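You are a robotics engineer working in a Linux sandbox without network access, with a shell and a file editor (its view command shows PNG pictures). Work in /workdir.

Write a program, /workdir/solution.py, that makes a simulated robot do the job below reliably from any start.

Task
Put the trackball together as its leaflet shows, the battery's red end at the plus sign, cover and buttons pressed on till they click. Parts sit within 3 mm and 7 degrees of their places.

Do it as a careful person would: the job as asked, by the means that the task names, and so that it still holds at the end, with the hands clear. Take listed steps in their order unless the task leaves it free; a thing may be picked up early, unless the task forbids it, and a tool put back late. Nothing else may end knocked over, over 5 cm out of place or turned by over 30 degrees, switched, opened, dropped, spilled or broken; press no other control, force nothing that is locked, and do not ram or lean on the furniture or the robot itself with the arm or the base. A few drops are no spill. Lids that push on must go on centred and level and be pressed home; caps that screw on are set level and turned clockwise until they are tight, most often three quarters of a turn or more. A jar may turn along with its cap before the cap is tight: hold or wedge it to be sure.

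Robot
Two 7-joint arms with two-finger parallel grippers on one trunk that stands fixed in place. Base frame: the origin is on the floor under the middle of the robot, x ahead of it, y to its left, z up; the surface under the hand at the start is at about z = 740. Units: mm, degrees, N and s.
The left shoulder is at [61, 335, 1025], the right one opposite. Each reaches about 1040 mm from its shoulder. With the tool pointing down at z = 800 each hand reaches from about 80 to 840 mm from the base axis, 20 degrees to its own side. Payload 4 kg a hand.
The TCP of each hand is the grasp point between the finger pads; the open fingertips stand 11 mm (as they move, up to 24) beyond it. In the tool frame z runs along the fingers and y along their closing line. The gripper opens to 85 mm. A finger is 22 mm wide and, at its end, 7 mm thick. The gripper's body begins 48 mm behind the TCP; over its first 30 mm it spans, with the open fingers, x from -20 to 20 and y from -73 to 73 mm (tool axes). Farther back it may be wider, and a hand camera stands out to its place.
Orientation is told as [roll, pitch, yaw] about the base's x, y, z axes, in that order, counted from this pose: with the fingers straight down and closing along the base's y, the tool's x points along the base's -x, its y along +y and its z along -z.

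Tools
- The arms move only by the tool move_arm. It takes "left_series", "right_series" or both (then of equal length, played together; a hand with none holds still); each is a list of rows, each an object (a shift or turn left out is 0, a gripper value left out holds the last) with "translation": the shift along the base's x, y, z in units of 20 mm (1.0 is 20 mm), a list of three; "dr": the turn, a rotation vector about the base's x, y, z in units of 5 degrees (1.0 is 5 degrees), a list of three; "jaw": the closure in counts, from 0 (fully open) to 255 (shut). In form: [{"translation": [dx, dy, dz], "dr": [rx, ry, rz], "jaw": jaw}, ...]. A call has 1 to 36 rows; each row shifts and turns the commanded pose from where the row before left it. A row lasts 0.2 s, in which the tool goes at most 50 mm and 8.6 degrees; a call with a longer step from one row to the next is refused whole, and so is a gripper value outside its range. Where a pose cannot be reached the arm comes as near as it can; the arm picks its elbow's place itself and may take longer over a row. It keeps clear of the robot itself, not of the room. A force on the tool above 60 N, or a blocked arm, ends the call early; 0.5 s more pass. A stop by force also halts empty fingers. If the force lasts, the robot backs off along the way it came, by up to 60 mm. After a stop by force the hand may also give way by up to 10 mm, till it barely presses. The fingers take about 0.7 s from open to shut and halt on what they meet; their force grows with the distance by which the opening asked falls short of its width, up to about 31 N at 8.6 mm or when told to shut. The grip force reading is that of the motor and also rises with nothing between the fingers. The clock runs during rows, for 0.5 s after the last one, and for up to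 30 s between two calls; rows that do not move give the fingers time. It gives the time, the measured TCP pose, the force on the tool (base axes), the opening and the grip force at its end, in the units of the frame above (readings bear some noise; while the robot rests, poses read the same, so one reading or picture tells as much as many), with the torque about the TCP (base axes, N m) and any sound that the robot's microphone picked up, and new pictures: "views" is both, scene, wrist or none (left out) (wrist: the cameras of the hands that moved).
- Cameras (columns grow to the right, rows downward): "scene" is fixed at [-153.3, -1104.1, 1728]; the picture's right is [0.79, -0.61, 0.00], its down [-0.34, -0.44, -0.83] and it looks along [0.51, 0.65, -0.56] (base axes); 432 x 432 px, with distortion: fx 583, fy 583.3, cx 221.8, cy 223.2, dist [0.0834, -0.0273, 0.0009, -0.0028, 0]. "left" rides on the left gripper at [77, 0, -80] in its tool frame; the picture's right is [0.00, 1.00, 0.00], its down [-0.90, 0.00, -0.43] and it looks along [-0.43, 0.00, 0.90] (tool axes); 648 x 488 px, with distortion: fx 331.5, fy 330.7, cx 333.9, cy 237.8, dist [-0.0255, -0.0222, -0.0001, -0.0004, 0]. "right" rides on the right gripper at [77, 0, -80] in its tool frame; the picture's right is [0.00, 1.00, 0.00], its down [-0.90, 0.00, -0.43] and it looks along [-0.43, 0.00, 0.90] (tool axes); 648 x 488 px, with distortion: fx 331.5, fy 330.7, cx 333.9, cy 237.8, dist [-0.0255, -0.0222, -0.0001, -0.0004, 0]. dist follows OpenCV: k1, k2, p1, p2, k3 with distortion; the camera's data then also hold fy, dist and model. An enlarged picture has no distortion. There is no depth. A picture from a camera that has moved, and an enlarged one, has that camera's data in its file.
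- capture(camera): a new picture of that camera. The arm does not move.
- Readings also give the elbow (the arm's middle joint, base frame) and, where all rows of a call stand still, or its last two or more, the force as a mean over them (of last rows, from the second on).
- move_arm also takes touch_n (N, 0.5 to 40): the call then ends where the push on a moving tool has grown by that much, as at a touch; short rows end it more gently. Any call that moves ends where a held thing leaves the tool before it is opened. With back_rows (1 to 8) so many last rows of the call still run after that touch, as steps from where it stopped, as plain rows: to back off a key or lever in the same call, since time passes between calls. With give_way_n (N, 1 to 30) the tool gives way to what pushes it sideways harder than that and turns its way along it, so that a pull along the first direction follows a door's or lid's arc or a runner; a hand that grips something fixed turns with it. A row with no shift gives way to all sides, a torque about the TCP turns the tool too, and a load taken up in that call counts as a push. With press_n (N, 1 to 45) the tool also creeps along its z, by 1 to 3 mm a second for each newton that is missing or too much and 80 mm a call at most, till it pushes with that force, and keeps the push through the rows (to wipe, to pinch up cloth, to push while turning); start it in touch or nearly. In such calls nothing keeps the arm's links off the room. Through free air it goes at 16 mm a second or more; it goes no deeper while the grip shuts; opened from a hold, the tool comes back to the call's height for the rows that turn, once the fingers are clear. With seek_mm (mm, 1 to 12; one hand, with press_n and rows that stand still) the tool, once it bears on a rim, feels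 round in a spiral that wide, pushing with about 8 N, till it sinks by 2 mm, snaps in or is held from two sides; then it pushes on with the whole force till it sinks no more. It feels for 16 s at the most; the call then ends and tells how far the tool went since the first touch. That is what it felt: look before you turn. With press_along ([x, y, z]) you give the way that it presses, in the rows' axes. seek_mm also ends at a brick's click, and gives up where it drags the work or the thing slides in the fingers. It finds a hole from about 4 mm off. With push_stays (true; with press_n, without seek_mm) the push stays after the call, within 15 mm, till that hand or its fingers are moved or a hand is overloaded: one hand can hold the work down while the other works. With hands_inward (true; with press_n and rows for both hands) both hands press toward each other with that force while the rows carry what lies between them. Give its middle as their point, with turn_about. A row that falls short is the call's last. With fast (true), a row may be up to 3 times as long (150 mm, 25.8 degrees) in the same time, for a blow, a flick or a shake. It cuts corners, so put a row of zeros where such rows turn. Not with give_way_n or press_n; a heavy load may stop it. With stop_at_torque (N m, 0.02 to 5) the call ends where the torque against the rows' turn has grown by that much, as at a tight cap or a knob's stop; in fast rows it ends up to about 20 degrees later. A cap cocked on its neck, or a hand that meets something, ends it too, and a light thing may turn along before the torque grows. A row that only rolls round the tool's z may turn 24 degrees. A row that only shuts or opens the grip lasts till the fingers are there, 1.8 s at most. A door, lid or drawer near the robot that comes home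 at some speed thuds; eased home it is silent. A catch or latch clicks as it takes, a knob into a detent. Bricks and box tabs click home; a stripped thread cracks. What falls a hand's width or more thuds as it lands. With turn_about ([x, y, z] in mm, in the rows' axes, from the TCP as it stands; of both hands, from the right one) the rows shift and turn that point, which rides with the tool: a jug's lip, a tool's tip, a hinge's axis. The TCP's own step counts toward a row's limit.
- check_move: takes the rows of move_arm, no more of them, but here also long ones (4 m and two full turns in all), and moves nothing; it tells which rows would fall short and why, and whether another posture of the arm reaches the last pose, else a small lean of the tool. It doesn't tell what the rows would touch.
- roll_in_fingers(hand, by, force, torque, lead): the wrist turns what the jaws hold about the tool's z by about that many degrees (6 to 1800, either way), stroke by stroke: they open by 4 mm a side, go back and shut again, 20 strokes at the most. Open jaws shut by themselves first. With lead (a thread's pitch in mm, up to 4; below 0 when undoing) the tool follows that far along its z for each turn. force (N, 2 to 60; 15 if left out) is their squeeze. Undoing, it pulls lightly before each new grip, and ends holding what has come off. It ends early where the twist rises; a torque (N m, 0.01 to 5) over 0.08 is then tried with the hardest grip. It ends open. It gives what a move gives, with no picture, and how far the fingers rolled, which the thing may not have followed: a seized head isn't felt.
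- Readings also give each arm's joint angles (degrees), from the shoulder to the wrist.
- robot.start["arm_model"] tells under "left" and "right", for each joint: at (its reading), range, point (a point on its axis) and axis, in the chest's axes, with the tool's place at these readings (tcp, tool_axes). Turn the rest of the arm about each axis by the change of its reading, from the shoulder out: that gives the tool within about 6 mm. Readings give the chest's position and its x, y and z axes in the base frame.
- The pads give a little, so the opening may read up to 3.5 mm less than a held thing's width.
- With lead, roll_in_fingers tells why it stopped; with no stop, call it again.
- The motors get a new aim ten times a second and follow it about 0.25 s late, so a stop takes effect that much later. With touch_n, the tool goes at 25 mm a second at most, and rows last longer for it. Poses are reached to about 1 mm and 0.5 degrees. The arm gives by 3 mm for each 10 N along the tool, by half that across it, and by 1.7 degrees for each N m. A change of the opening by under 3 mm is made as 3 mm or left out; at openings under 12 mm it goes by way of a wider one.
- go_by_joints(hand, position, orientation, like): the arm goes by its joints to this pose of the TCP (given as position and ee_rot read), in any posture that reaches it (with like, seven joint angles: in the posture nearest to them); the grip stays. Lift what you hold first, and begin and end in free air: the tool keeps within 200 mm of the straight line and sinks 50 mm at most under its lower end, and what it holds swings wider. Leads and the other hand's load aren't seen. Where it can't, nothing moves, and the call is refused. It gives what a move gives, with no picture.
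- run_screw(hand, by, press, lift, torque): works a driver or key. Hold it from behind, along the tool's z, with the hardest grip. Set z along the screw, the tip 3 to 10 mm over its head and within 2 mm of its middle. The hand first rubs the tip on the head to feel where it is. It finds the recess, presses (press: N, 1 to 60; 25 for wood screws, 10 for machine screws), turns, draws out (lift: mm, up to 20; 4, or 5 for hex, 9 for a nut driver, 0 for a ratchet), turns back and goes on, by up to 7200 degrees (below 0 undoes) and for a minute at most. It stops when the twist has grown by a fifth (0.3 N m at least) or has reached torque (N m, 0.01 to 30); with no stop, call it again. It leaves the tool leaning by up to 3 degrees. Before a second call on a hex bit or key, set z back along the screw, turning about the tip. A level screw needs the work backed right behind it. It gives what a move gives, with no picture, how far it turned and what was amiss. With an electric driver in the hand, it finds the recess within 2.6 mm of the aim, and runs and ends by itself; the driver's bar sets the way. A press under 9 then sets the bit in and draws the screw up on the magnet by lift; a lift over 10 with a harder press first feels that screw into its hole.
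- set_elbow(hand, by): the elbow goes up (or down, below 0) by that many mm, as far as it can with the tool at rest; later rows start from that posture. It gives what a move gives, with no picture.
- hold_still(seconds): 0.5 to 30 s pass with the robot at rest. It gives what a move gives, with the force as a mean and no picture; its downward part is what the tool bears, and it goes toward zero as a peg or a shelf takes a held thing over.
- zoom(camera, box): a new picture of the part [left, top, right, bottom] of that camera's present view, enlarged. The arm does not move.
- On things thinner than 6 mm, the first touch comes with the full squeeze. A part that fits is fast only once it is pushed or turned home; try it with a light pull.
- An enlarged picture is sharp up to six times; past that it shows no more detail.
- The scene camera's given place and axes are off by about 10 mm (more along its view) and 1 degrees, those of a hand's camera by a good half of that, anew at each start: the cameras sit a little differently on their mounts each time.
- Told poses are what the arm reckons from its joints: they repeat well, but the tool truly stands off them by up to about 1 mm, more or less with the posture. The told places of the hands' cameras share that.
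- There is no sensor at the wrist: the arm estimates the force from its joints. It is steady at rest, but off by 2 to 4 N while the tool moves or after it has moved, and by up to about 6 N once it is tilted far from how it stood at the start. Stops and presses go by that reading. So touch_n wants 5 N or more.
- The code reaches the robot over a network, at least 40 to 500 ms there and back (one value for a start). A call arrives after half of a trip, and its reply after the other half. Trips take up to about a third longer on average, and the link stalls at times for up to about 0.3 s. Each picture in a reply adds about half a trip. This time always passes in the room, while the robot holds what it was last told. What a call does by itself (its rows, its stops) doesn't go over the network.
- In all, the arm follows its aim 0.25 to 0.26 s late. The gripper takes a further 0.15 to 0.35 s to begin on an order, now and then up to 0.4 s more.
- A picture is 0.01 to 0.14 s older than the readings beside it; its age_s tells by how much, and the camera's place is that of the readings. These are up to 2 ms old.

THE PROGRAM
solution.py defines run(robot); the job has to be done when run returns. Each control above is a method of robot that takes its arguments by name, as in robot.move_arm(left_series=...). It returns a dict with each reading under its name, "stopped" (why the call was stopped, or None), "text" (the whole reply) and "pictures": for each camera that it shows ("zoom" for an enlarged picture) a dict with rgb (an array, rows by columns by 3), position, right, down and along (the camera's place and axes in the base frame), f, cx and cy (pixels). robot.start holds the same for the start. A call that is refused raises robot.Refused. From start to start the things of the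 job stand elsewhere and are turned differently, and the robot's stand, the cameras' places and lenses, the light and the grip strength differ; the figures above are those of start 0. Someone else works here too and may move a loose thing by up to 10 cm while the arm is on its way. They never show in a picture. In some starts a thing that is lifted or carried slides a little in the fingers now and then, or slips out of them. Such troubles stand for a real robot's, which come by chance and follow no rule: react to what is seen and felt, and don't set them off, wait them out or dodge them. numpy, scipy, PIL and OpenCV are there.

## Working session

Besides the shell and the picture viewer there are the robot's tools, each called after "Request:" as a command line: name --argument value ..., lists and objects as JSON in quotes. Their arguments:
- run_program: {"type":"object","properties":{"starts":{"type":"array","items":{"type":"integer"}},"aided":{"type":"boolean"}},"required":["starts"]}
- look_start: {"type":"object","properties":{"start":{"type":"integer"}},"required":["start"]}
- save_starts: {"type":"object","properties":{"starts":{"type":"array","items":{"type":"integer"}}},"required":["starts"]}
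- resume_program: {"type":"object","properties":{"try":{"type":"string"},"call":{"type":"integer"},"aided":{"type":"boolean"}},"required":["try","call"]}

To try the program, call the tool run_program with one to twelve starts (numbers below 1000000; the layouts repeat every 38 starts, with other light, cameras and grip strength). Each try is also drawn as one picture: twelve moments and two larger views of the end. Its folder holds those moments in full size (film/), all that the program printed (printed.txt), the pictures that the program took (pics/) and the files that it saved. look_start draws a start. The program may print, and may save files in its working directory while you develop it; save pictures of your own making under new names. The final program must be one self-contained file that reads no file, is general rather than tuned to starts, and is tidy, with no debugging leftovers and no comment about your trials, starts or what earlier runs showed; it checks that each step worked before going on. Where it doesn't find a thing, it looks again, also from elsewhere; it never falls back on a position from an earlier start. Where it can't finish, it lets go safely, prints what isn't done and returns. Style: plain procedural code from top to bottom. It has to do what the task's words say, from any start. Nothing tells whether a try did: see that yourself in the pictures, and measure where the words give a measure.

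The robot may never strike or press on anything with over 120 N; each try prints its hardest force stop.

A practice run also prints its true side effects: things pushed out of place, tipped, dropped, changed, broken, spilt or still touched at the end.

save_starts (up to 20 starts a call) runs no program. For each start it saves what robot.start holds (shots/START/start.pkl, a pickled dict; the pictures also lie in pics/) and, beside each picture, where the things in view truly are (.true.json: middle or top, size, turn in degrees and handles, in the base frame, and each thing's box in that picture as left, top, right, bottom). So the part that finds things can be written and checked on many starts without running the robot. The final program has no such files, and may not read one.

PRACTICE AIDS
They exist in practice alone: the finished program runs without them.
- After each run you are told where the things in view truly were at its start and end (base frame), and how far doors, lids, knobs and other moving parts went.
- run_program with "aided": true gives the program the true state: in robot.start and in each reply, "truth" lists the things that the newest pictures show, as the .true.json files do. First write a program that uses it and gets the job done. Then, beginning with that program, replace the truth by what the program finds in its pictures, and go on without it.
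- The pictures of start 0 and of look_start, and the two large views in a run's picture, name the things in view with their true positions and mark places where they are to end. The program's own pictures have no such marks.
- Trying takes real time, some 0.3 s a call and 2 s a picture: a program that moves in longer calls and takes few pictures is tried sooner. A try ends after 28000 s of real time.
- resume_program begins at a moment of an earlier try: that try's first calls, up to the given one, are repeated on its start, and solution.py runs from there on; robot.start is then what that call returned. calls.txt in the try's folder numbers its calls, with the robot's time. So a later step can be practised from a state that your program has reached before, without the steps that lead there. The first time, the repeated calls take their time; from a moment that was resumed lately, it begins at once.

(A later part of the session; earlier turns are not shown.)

View /tmp/b.png

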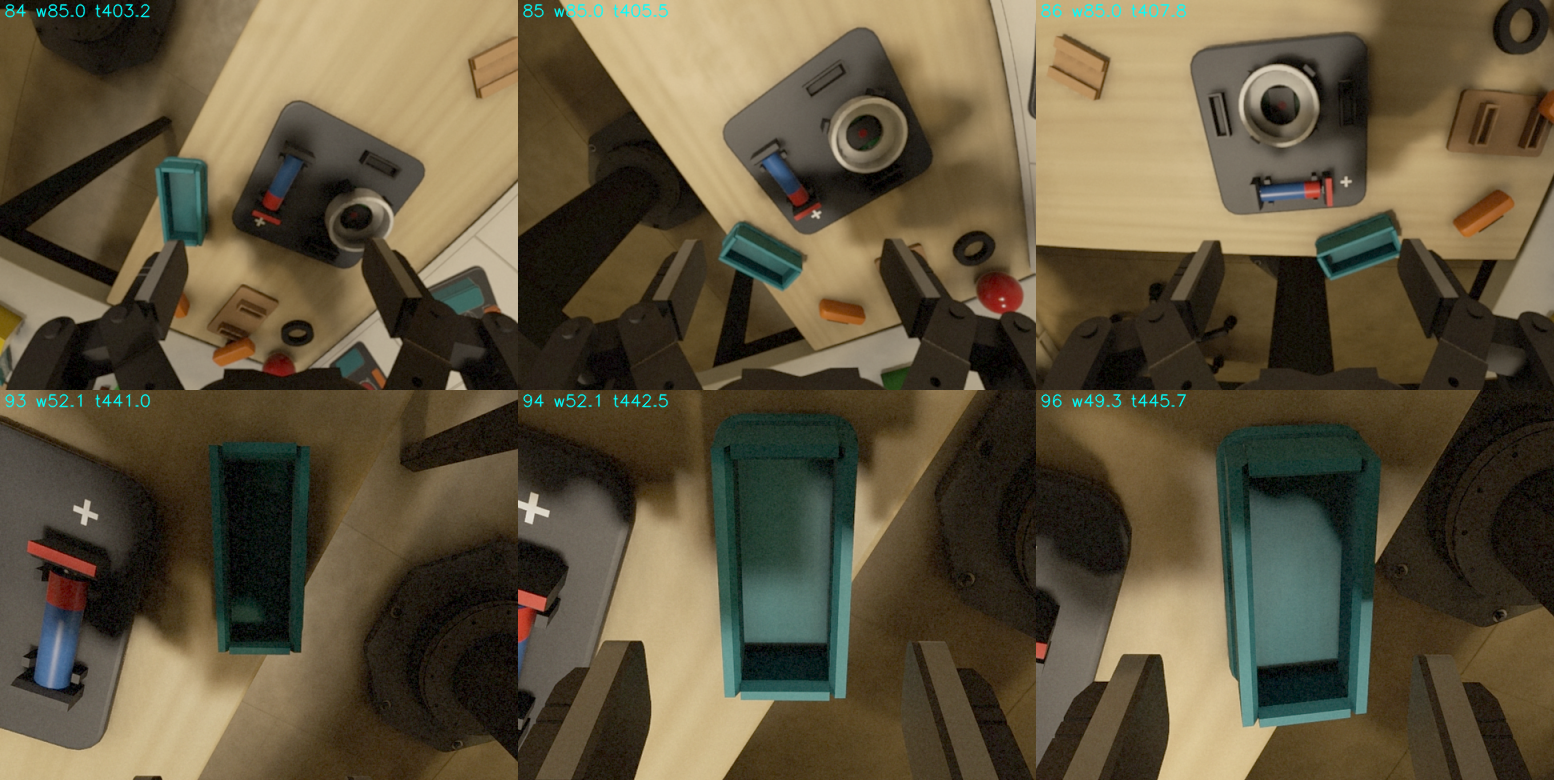

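View /tmp/a.png

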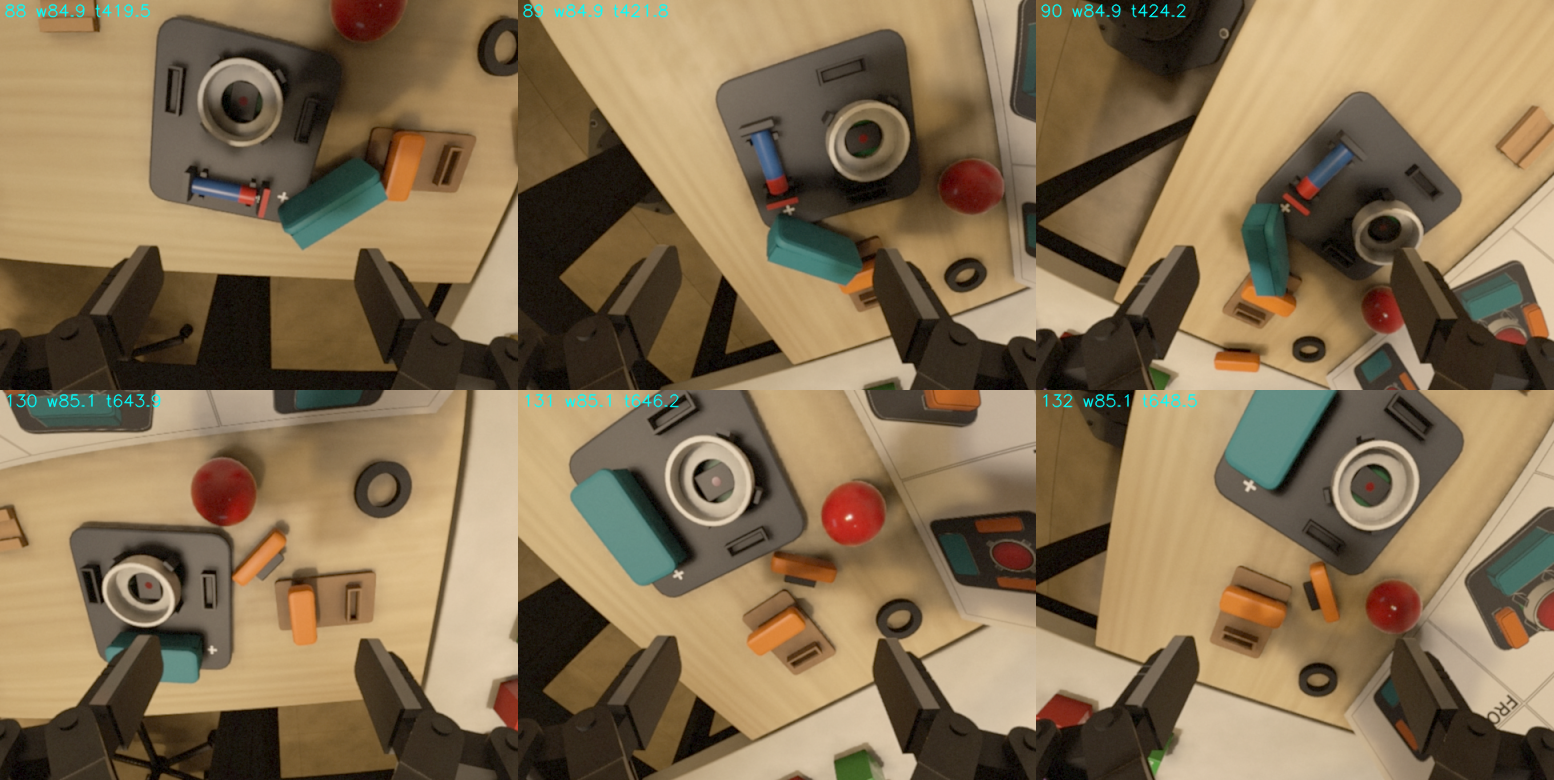

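```bash
cd /workdir/dev && wc -l *.py && cat a_geom.py b_shapes.py
```

```text
   148 a_geom.py
   116 b_shapes.py
   153 c_see.py
   156 d_move.py
    70 dbg.py
    20 e1.py
    20 e2.py
    30 e3.py
    41 e4.py
    31 e5.py
   253 e_find.py
   165 f_plan.py
   602 g_job.py
    36 lib0.py
    24 m2.py
     9 m3.py
    47 m4.py
    67 meas1.py
     6 mk.py
    15 mos.py
    27 ortho.py
    13 picks.py
    40 pts.py
    22 t1.py
     8 t2.py
    15 t3.py
    11 t4.py
    30 t5.py
    24 t6.py
    12 t7.py
    11 t8.py
    37 t9.py
    16 tab.py
     5 v1.py
    15 v2.py
    26 v3.py
    29 v4.py
    17 v5.py
    13 v6.py
    30 v7.py
    10 w1.py
    12 w2.py
    22 w3.py
    27 w4.py
    24 w5.py
    10 w6.py
    27 w7.py
     9 w8.py
     9 w9.py
    31 x_drop.py
    29 x_scan.py
    44 x_slide.py
    35 z_notes.py
  2699 total
import functools
import math

import cv2
import numpy as np
from scipy.spatial import ConvexHull
from scipy.spatial.transform import Rotation

# ---------------------------------------------------------------------------
# Poses are 4 x 4 matrices, in mm and degrees.
# ---------------------------------------------------------------------------


def shift(x=0.0, y=0.0, z=0.0):
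    pose = np.eye(4)
    pose[:3, 3] = x, y, z
    return pose


def turn(x=0.0, y=0.0, z=0.0):
    """A pose that only turns, by this rotation vector."""
    pose = np.eye(4)
    pose[:3, :3] = Rotation.from_rotvec([x, y, z], degrees=True).as_matrix()
    return pose


def nudge(pose, step):
    """Shifts a pose by step[:3] and turns it about its own origin by step[3:], in its parent's axes."""
    out = turn(*step[3:]) @ pose
    out[:3, 3] = pose[:3, 3] + step[:3]
    return out


def inverse(pose):
    return np.linalg.inv(pose)


def apply(pose, points):
    return np.asarray(points, float) @ pose[:3, :3].T + pose[:3, 3]


def step_between(start, end):
    """The step for which nudge(start, step) is end."""
    spin = Rotation.from_matrix(end[:3, :3] @ start[:3, :3].T).as_rotvec(degrees=True)
    return np.r_[end[:3, 3] - start[:3, 3], spin]


def heading(pose):
    return math.degrees(math.atan2(pose[1, 0], pose[0, 0]))


def norm(vector):
    return float(np.linalg.norm(vector))


def unit(vectors):
    return vectors / (np.linalg.norm(vectors, axis=-1, keepdims=True) + 1e-12)


# ---------------------------------------------------------------------------
# Shapes: convex solids, and points along their edges to look for in pictures.
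# ---------------------------------------------------------------------------


def rounded(length, width, radius=0.0, x=0.0, y=0.0, steps=6):
    """The corners of a rectangle with rounded corners."""
    corners = []
    for quarter, (sx, sy) in enumerate([(1, 1), (-1, 1), (-1, -1), (1, -1)]):
        for angle in np.radians(90 * quarter + np.linspace(0, 90, steps + 1 if radius else 1)):
            corners.append([x + sx * (length / 2 - radius) + radius * math.cos(angle),
                            y + sy * (width / 2 - radius) + radius * math.sin(angle)])
    return np.array(corners)


def circle(radius, x=0.0, y=0.0, steps=36):
    angles = np.arange(steps) * 2 * math.pi / steps
    return np.c_[x + radius * np.cos(angles), y + radius * np.sin(angles)]


def layers(*outlines):
    """Stacks (outline, height) pairs into a cloud of corners."""
    return np.vstack([np.c_[outline, np.full(len(outline), z)] for outline, z in outlines])


def box(x0, x1, y0, y1, z0, z1):
    return np.array([[x, y, z] for x in (x0, x1) for y in (y0, y1) for z in (z0, z1)], float)


def edge_points(a, b, face1, face2, spacing):
    count = max(1, round(norm(b - a) / spacing))
    return [np.r_[a + (b - a) * (k + 0.5) / count, unit(b - a), face1, face2] for k in range(count)]


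def solid(corners, tone=None, spacing=2.0):
    """The convex hull of the corners. With a tone, its outline is looked for in pictures."""
    hull = ConvexHull(corners)
    edges = []
    for face, neighbours in enumerate(hull.neighbors if tone else []):
        for k, other in enumerate(neighbours):
            normal, other_normal = hull.equations[face, :3], hull.equations[other, :3]
            if other > face and normal @ other_normal < 0.99999:
                a, b = corners[np.delete(hull.simplices[face], k)]
                edges += edge_points(a, b, normal, other_normal, spacing)
    return {"corners": corners[hull.vertices], "planes": np.unique(hull.equations.round(5), axis=0),
            "edges": np.reshape(edges, (-1, 12)), "tone": tone}


def marking(outline, z, tone, spacing=1.5, hole=False):
    """The border of a flat patch that faces up, or of a hole in one; the outline runs anticlockwise."""
    corners = layers((outline, z))
    up = np.array([0.0, 0.0, 1.0])
    edges = []
    for a, b in zip(corners, np.roll(corners, -1, axis=0)):
        outward = unit(np.cross(b - a, up)) * (-1 if hole else 1)
        edges += edge_points(a, b, up, unit(0.01 * outward - up), spacing)
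    return {"edges": np.array(edges), "tone": tone}


def placed(pieces, pose):
    """The pieces of a shape, carried to a pose."""
    out, back = [], inverse(pose)
    for piece in pieces:
        edges = (piece["edges"].reshape(-1, 3) @ pose[:3, :3].T).reshape(-1, 12)
        edges[:, :3] += pose[:3, 3]
        out.append({"edges": edges, "tone": piece["tone"]})
        if "planes" in piece:
            out[-1].update(corners=apply(pose, piece["corners"]), planes=piece["planes"] @ back)
    return out


def solids_of(pieces):
    return [piece for piece in pieces if "planes" in piece]


def rays_hit(pieces, starts, ends, margin=0.0):
    """Which of the segments pass through one of the solids, grown by the margin."""
    starts, ends = np.broadcast_arrays(starts, ends)
    hit = np.zeros(len(starts), bool)
    for piece in solids_of(pieces):
        normals, offsets = piece["planes"][:, :3], piece["planes"][:, 3] - margin
        a, b = starts @ normals.T + offsets, ends @ normals.T + offsets
        crossing = a / np.where(abs(a - b) < 1e-9, 1e-9, a - b)
        enter = np.where(a > 0, np.where(b > 0, 2.0, crossing), 0.0).max(axis=1, initial=0.0)
        leave = np.where((a <= 0) & (b > 0), crossing, 1.0).min(axis=1, initial=1.0)
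        hit |= enter < leave
    return hit


# ---------------------------------------------------------------------------
# The trackball's parts and the gripper. A part's frame lies in the middle of
# its underside, x along its length; that of battery and ball lies in their centre.
# ---------------------------------------------------------------------------

TABLE = 740.0
BAY, WELL = -43.0, 26.15  # where the battery bay and the ball's well lie along the base's y


def base_shape():
    a, b = 4.65, 1.12
    cross = np.array([[a, -b], [a, b], [b, b], [b, a], [-b, a], [-b, b], [-a, b], [-a, -b], [-b, -b], [-b, -a], [b, -a], [b, -b]])
    plate = rounded(127, 135, 15)
    pieces = [solid(layers((plate, 1.2), (plate, 9), (rounded(125, 133, 14), 10)), "grey", 4.0),
              marking(cross + [46.4, -42.4], 10.1, "light", 1.3), marking(rounded(4.5, 24.9, 0, 30.5, BAY), 27, "red", 2.5)]
    for side in (1, -1):
        pin, point = circle(2, 17.05 * side, WELL, 10), circle(0.75, 17.05 * side, WELL, 10)
        pieces += [solid(layers((pin, 10), (pin, 15.6), (point, 17.8)), "light", 2.5),
                   solid(box(26 * side, 33 * side, BAY - 12.5, BAY + 12.5, 10, 26.9)),
                   solid(box(41.7 * side, 52.7 * side, 6.3, 38.3, 10, 20))]
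        pieces += [solid(box(18 * side, 22 * side, BAY + 8 * k, BAY + 12 * k, 10, 20)) for k in (1, -1)]
    for angle in (45, 135, 225, 315):
        pieces += [solid(apply(shift(y=WELL) @ turn(z=angle), box(inner, 31, -4, 4, 10, top)))
                   for inner, top in ((22, 21), (27, 29))]
    return pieces


def sensor_shape():
    return [solid(box(-21.85, 21.85, -11.9, 11.9, 0.3, 1.8), "green"), solid(box(-9, 9, -11.9, 11.9, 1.8, 10), "dark"),
            marking(circle(3, steps=12), 10, "red"),
            *[marking(circle(2.75, x, 0, 12), 1.8, "green", hole=True) for x in (17, -17)]]


def battery_shape():
    return [solid(layers((circle(7.1, steps=32), start), (circle(7.1, steps=32), end))[:, [2, 0, 1]], tone)
            for start, end, tone in ((-24.9, 11, "blue"), (11, 23.2, "red"))]


def cup_shape():
    wall = circle(26.15, steps=48)
    return [solid(layers((wall, 0), (wall, 15.5), (circle(25.65, steps=48), 16)), "white", 4.0),
            marking(circle(23), 16, "light", 4.0, hole=True),
            *placed([marking(circle(14), 0, "white", 4.0, hole=True)], turn(x=180))]


def cover_shape():
    rim = rounded(77.7, 37.5, 8)
    return [solid(layers((rim, 19), (rim, 22), (rounded(73.7, 33.5, 6), 24)), "green", 2.5),
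            solid(box(-36.5, 36.5, -16.75, 16.75, 0, 19), "green", 2.5)]


def button_shape():
    rim, face = rounded(51.3, 19.5, 5), rounded(48.3, 16.5, 3.5)
    return [solid(layers((face, 10), (rim, 11.5), (rim, 20.5), (face, 22)), "orange"),
            solid(box(-13, 13, -2, 2, 0, 10), "dark")]


def ball_shape():
    k = np.arange(400) + 0.5
    height, around = 1 - 2 * k / len(k), k * math.pi * (3 - math.sqrt(5))
    across = np.sqrt(1 - height ** 2)
    return [solid(21.6 * np.c_[across * np.cos(around), across * np.sin(around), height], "red", 6.0)]


def leaflet_shape():
    """The leaflet and its prop, with room to spare at the sides; its frame lies in the middle of its foot."""
    return [solid(np.vstack([box(0, 193, -240, 240, -1, 0), box(153, 160, -240, 240, 264, 265)]))]


SHAPES = {"base": base_shape(), "sensor": sensor_shape(), "battery": battery_shape(), "cup": cup_shape(),
          "cover": cover_shape(), "button": button_shape(), "ball": ball_shape(), "leaflet": leaflet_shape()}
CRADLE = [solid(box(-20, 20, -16, 16, -11, -3))]  # what a raised battery lies in, in the battery's frame

# Where each kind of part belongs in the base's frame, and in how many turns about its own z it is the same.
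SEATS = {"sensor": [shift(0, WELL, 10)], "battery": [shift(0, BAY, 17)], "cup": [shift(0, WELL, 21)],
         "cover": [shift(0, BAY, 11)], "button": [shift(x, 22.3, 12) @ turn(z=90) for x in (47.1, -47.1)],
         "ball": [shift(0, WELL, 42)]}
SYMMETRY = {"sensor": 2, "battery": 1, "cup": 24, "cover": 2, "button": 2, "ball": 24}


def fingertip(width):
    """How far the fingertips stand beyond the TCP at this opening."""
    return math.sqrt(57.5 ** 2 - (width / 2 - 5.7) ** 2) - 33


@functools.lru_cache(maxsize=None)
def visible_pads(width):
    """The finger pads as the camera sees them, and the links that hide their rear ends."""
    tip, inner = fingertip(width), width / 2
    outline = rounded(21.6, 75, 4.5, 0, tip - 37.2, 3)
    outline[:, 1] = np.maximum(outline[:, 1], tip - 37.2)
    pad = layers((outline, inner + 0.1), (outline, inner + 6.8))[:, [0, 2, 1]]
    links = [solid(box(-8, 8, inner + 7, inner + 14, tip - 60, tip - 8) * [1, side, 1]) for side in (1, -1)]
    return [solid(pad * [1, side, 1], "dark") for side in (1, -1)], links + [solid(box(-20, 20, -70, 70, -90, tip - 38))]


@functools.lru_cache(maxsize=None)
def finger_shape(width):
    """Pads, their links and the palm, in the tool's frame."""
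    tip, inner = fingertip(width), width / 2
    knuckle = box(-14, 14, inner + 2, inner + 32, tip - 48, tip - 38)
    crank = 0.68 - 0.8 * width / 85
    span, level = 37.6 + 31.7 * math.cos(crank), 31.7 * math.sin(crank) - 83.5
    finger = [(box(-11, 11, inner, inner + 7.5, tip - 37.5, tip), 2.0),
              (np.vstack([box(-7.5, 7.5, inner + 6, inner + 13.5, tip - 20, tip - 6.5), knuckle]), 3.0),
              (np.vstack([knuckle, box(-14, 14, 0, span, level - 8, level + 6), box(-20, 20, 0, 36, -78, -48)]), 8.0)]
    return [solid(corners * [1, side, 1], "dark", spacing) for corners, spacing in finger for side in (1, -1)]


@functools.lru_cache(maxsize=None)
def hand_shape(width):
    """The fingers, with the gripper's body, its camera and the wrist."""
    body = [box(-54, 40, -45, 45, -130, -78), box(66, 100, -22, 22, -125, -81), box(-47, 84, -47, 47, -330, -125)]
    return finger_shape(width) + [solid(corners, "dark", 15.0) for corners in body]
```

```bash
cd /workdir/dev && cat c_see.py
```

```text
# ---------------------------------------------------------------------------
# Pictures, and fitting shapes to the edges in them
# ---------------------------------------------------------------------------

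CAMERA_ON_TOOL = shift(77, 0, -80) @ turn(y=-25.5) @ turn(z=90)

# For each tone: two ways to weigh log red, green and blue, of which one falls by about 1 or more
# on the way out of a thing of that colour.
TONES = {"dark": [[-2.4, -2.4, 0.8]] * 2, "light": [[1.2, 1.2, 1.6]] * 2, "white": [[-8, 0, 10], [0, 0, 2]],
         "red": [[4, -4, 0]] * 2, "orange": [[5, -2.5, -2.5], [5, -5, 0]], "green": [[-6.7, 6.7, 0]] * 2,
         "blue": [[-3.3, 0, 3.3]] * 2, "grey": [[-4, -1, 4.5]] * 2}
STILL_COLOURED = {"red": 4.0, "orange": 5.3, "green": 1.5, "blue": 0.4}  # above this level the colour has not ended


def make_view(picture, hand, width):
    """A hand camera's picture, with the told poses of camera and tool and the opening of the fingers."""
    camera = np.eye(4)
    axes = np.array([picture["right"], picture["down"], picture["along"]], float).T
    camera[:3, :3] = Rotation.from_matrix(axes).as_matrix()
    camera[:3, 3] = picture["position"]
    return {"hand": hand, "rgb": np.ascontiguousarray(picture["rgb"]), "width": width,
            "tool": camera @ inverse(CAMERA_ON_TOOL),
            "focal": np.array([picture["f"], picture.get("fy", picture["f"])], float),
            "centre": np.array([picture["cx"], picture["cy"]], float),
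            "dist": np.array(picture.get("dist", np.zeros(5)), float)}


def camera_pose(view, mounts):
    return view["tool"] @ nudge(CAMERA_ON_TOOL, mounts[view["hand"]])


def project(view, points):
    """Pixels of points that are given in the camera's frame."""
    flat = np.clip(points[..., :2] / np.maximum(points[..., 2:], 1.0), -1.4, 1.4)
    x, y = flat[..., 0], flat[..., 1]
    k1, k2, p1, p2, k3 = view["dist"]
    r2 = x * x + y * y
    gain = 1 + r2 * (k1 + r2 * (k2 + r2 * k3))
    bent = np.stack([x * gain + 2 * p1 * x * y + p2 * (r2 + 2 * x * x),
                     y * gain + 2 * p2 * x * y + p1 * (r2 + 2 * y * y)], axis=-1)
    return bent * view["focal"] + view["centre"]


def in_picture(view, pixels, border=2.0):
    height, width = view["rgb"].shape[:2]
    return ((pixels >= border) & (pixels <= [width - 1 - border, height - 1 - border])).all(axis=-1)


def sample(image, pixels):
    """The image's values at a two-dimensional array of pixels."""
    pixels = pixels.astype(np.float32)
    return cv2.remap(image, pixels[..., 0], pixels[..., 1], cv2.INTER_LINEAR, borderMode=cv2.BORDER_REPLICATE)


def outline_in_view(view, camera, pieces, pose, blockers):
    """The points of a thing's outline that a view shows: place, pixel, outward normal, px per mm and tone."""
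    eye = apply(inverse(pose), camera[:3, 3])
    to_camera = inverse(camera) @ pose
    edges, tones, on_solid = [np.zeros((0, 12))], [], []
    for piece in pieces:
        towards = eye - piece["edges"][:, :3]
        facing = [(piece["edges"][:, k:k + 3] * towards).sum(axis=1) > 0 for k in (6, 9)]
        edges.append(piece["edges"][facing[0] != facing[1] if "planes" in piece else facing[0]])
        tones += [piece["tone"]] * len(edges[-1])
        on_solid += ["planes" in piece] * len(edges[-1])
    edges, tones, on_solid = np.vstack(edges), np.array(tones, str), np.array(on_solid, bool)
    points, towards = edges[:, :3], unit(eye - edges[:, :3])
    outward = unit(np.cross(edges[:, 3:6], towards))
    outward *= np.sign((outward * (edges[:, 6:9] + edges[:, 9:12])).sum(axis=1))[:, None]
    local = apply(to_camera, points)
    pixels = project(view, local)
    along = project(view, apply(to_camera, points + 0.1 * edges[:, 3:6])) - pixels
    normals = unit(np.c_[along[:, 1], -along[:, 0]])
    normals *= np.sign(((project(view, apply(to_camera, points + outward)) - pixels) * normals).sum(axis=1))[:, None]
    scale = view["focal"][0] / np.maximum(local[:, 2], 1.0)
    keep = in_picture(view, pixels, 4.0) & (local[:, 2] > 30) & (np.linalg.norm(along, axis=1) > 0.03 * scale)
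    beside = points + 0.5 * outward
    for piece in solids_of(pieces):
        same = (on_solid & (tones == piece["tone"]))[keep, None]
        keep[keep] = ~rays_hit([piece], (beside + towards * 0.6)[keep] - 80 * same * towards[keep], eye, -0.1)
    keep[keep] = ~rays_hit(blockers, apply(pose, points + 2.0 * towards)[keep], camera[:3, 3], 0.7)
    return {"points": points[keep], "pixels": pixels[keep], "normals": normals[keep], "scale": scale[keep],
            "tones": tones[keep]}


def find_edges(view, outline, reach):
    """Looks along each outline normal, up to reach mm, for the step in its tone. Gives offsets (px) and weights."""
    count = len(outline["pixels"])
    if not count:
        return np.zeros(0), np.zeros(0)
    if "smooth" not in view:
        view["smooth"] = cv2.GaussianBlur(view["rgb"].astype(np.float32), (0, 0), 0.7)
    half = 12
    spacing = np.maximum(reach * outline["scale"] / half, 0.45)
    along = np.arange(-half - 4, half + 5) * spacing[:, None]
    normals = outline["normals"]
    line = outline["pixels"][:, None] + along[..., None] * normals[:, None]
    tangent = (np.c_[-normals[:, 1], normals[:, 0]] * np.clip(0.3 * outline["scale"], 0.5, 2.0)[:, None])[:, None]
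    colours = np.mean([sample(view["smooth"], line + k * tangent) for k in (-2, -1, 0, 1, 2)], axis=0)
    level = np.einsum("nkc,nwc->nkw", np.log(colours + 8.0), np.array([TONES[tone] for tone in outline["tones"]]))
    before, beyond = (level[:, :-8] + level[:, 1:-7] + level[:, 2:-6]) / 3, (level[:, 6:-2] + level[:, 7:-1] + level[:, 8:]) / 3
    ended = level[:, 8:, :1] < np.array([STILL_COLOURED.get(tone, np.inf) for tone in outline["tones"]])[:, None, None]
    drop = (before - beyond) * ended
    merit = (np.minimum(drop, 4) + 0.8 * (level[:, 3:-5] - level[:, 5:-3]) * ended).max(axis=2)
    distance = abs(along[:, 4:-4]) / np.maximum(reach * outline["scale"], 2.0)[:, None]
    best = np.argmax(np.where(distance <= 1, merit * (1 - 0.3 * distance ** 2), -9), axis=1)
    rows = np.arange(count)
    # The edge lies where the light is half way between those of its two sides.
    window = colours[rows[:, None], best[:, None] + np.arange(9)] ** 2.2
    inside, outside = window[:, :2].mean(axis=1), window[:, -2:].mean(axis=1)
    contrast = inside - outside
    share = ((window - outside[:, None]) * contrast[:, None]).sum(axis=2) / ((contrast ** 2).sum(axis=1) + 1e-6)[:, None]
    offsets = (best - half + np.clip(share, 0, 1).sum(axis=1) - 4.5) * spacing
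    return offsets, np.clip(drop[rows, best].max(axis=1) - 0.6, 0, 1)


def fit(terms, start, sigma, reaches):
    """Finds the parameters that lay outlines onto the edges in pictures.

    A term is (view, pieces, poses, blockers), where poses(parameters) gives the camera's and the thing's pose.
    Gives the parameters, and for each term the number of outline points in view and of those that lie on an edge.
    """
    start, sigma = np.array(start, float), np.array(sigma, float)
    params, counts = start.copy(), []
    for reach in reaches:
        slopes, misses, weights, sizes, scales = [], [], [], [], []
        for view, pieces, poses, blockers in terms:
            camera, pose = poses(params)
            outline = outline_in_view(view, camera, pieces, pose, blockers)
            offsets, found = find_edges(view, outline, reach)
            columns = []
            for delta in np.eye(len(params)) * 0.01:
                camera, pose = poses(params + delta)
                moved = project(view, apply(inverse(camera) @ pose, outline["points"])) - outline["pixels"]
                columns.append((moved * outline["normals"]).sum(axis=1) / outline["scale"] / 0.01)
            slopes.append(np.array(columns).T * sigma)
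            misses.append(offsets / outline["scale"])
            weights.append(found)
            scales.append(outline["scale"])
            sizes.append(len(found))
        slopes, misses, weights, scales = np.vstack(slopes), *map(np.concatenate, (misses, weights, scales))
        noise = np.maximum(0.15 + 0.35 / scales, 0.2 * reach)
        step = np.zeros(len(params))
        for slack in (4.0, 2.5, 1.5, 1.0, 1.0):
            trust = weights / (1 + ((misses - slopes @ step) / (slack * noise)) ** 2) ** 2 / (2 * noise) ** 2
            stiffness = slopes.T @ (slopes * trust[:, None]) + np.eye(len(params))
            step = np.linalg.solve(stiffness, slopes.T @ (trust * misses) - (params - start) / sigma)
        params = params + step * sigma
        on_edge = (weights > 0.2) & (abs(misses - slopes @ step) < 2 * noise)
        counts = [(len(part), int(part.sum())) for part in np.split(on_edge, np.cumsum(sizes)[:-1])]
    return params, np.array(counts)
```

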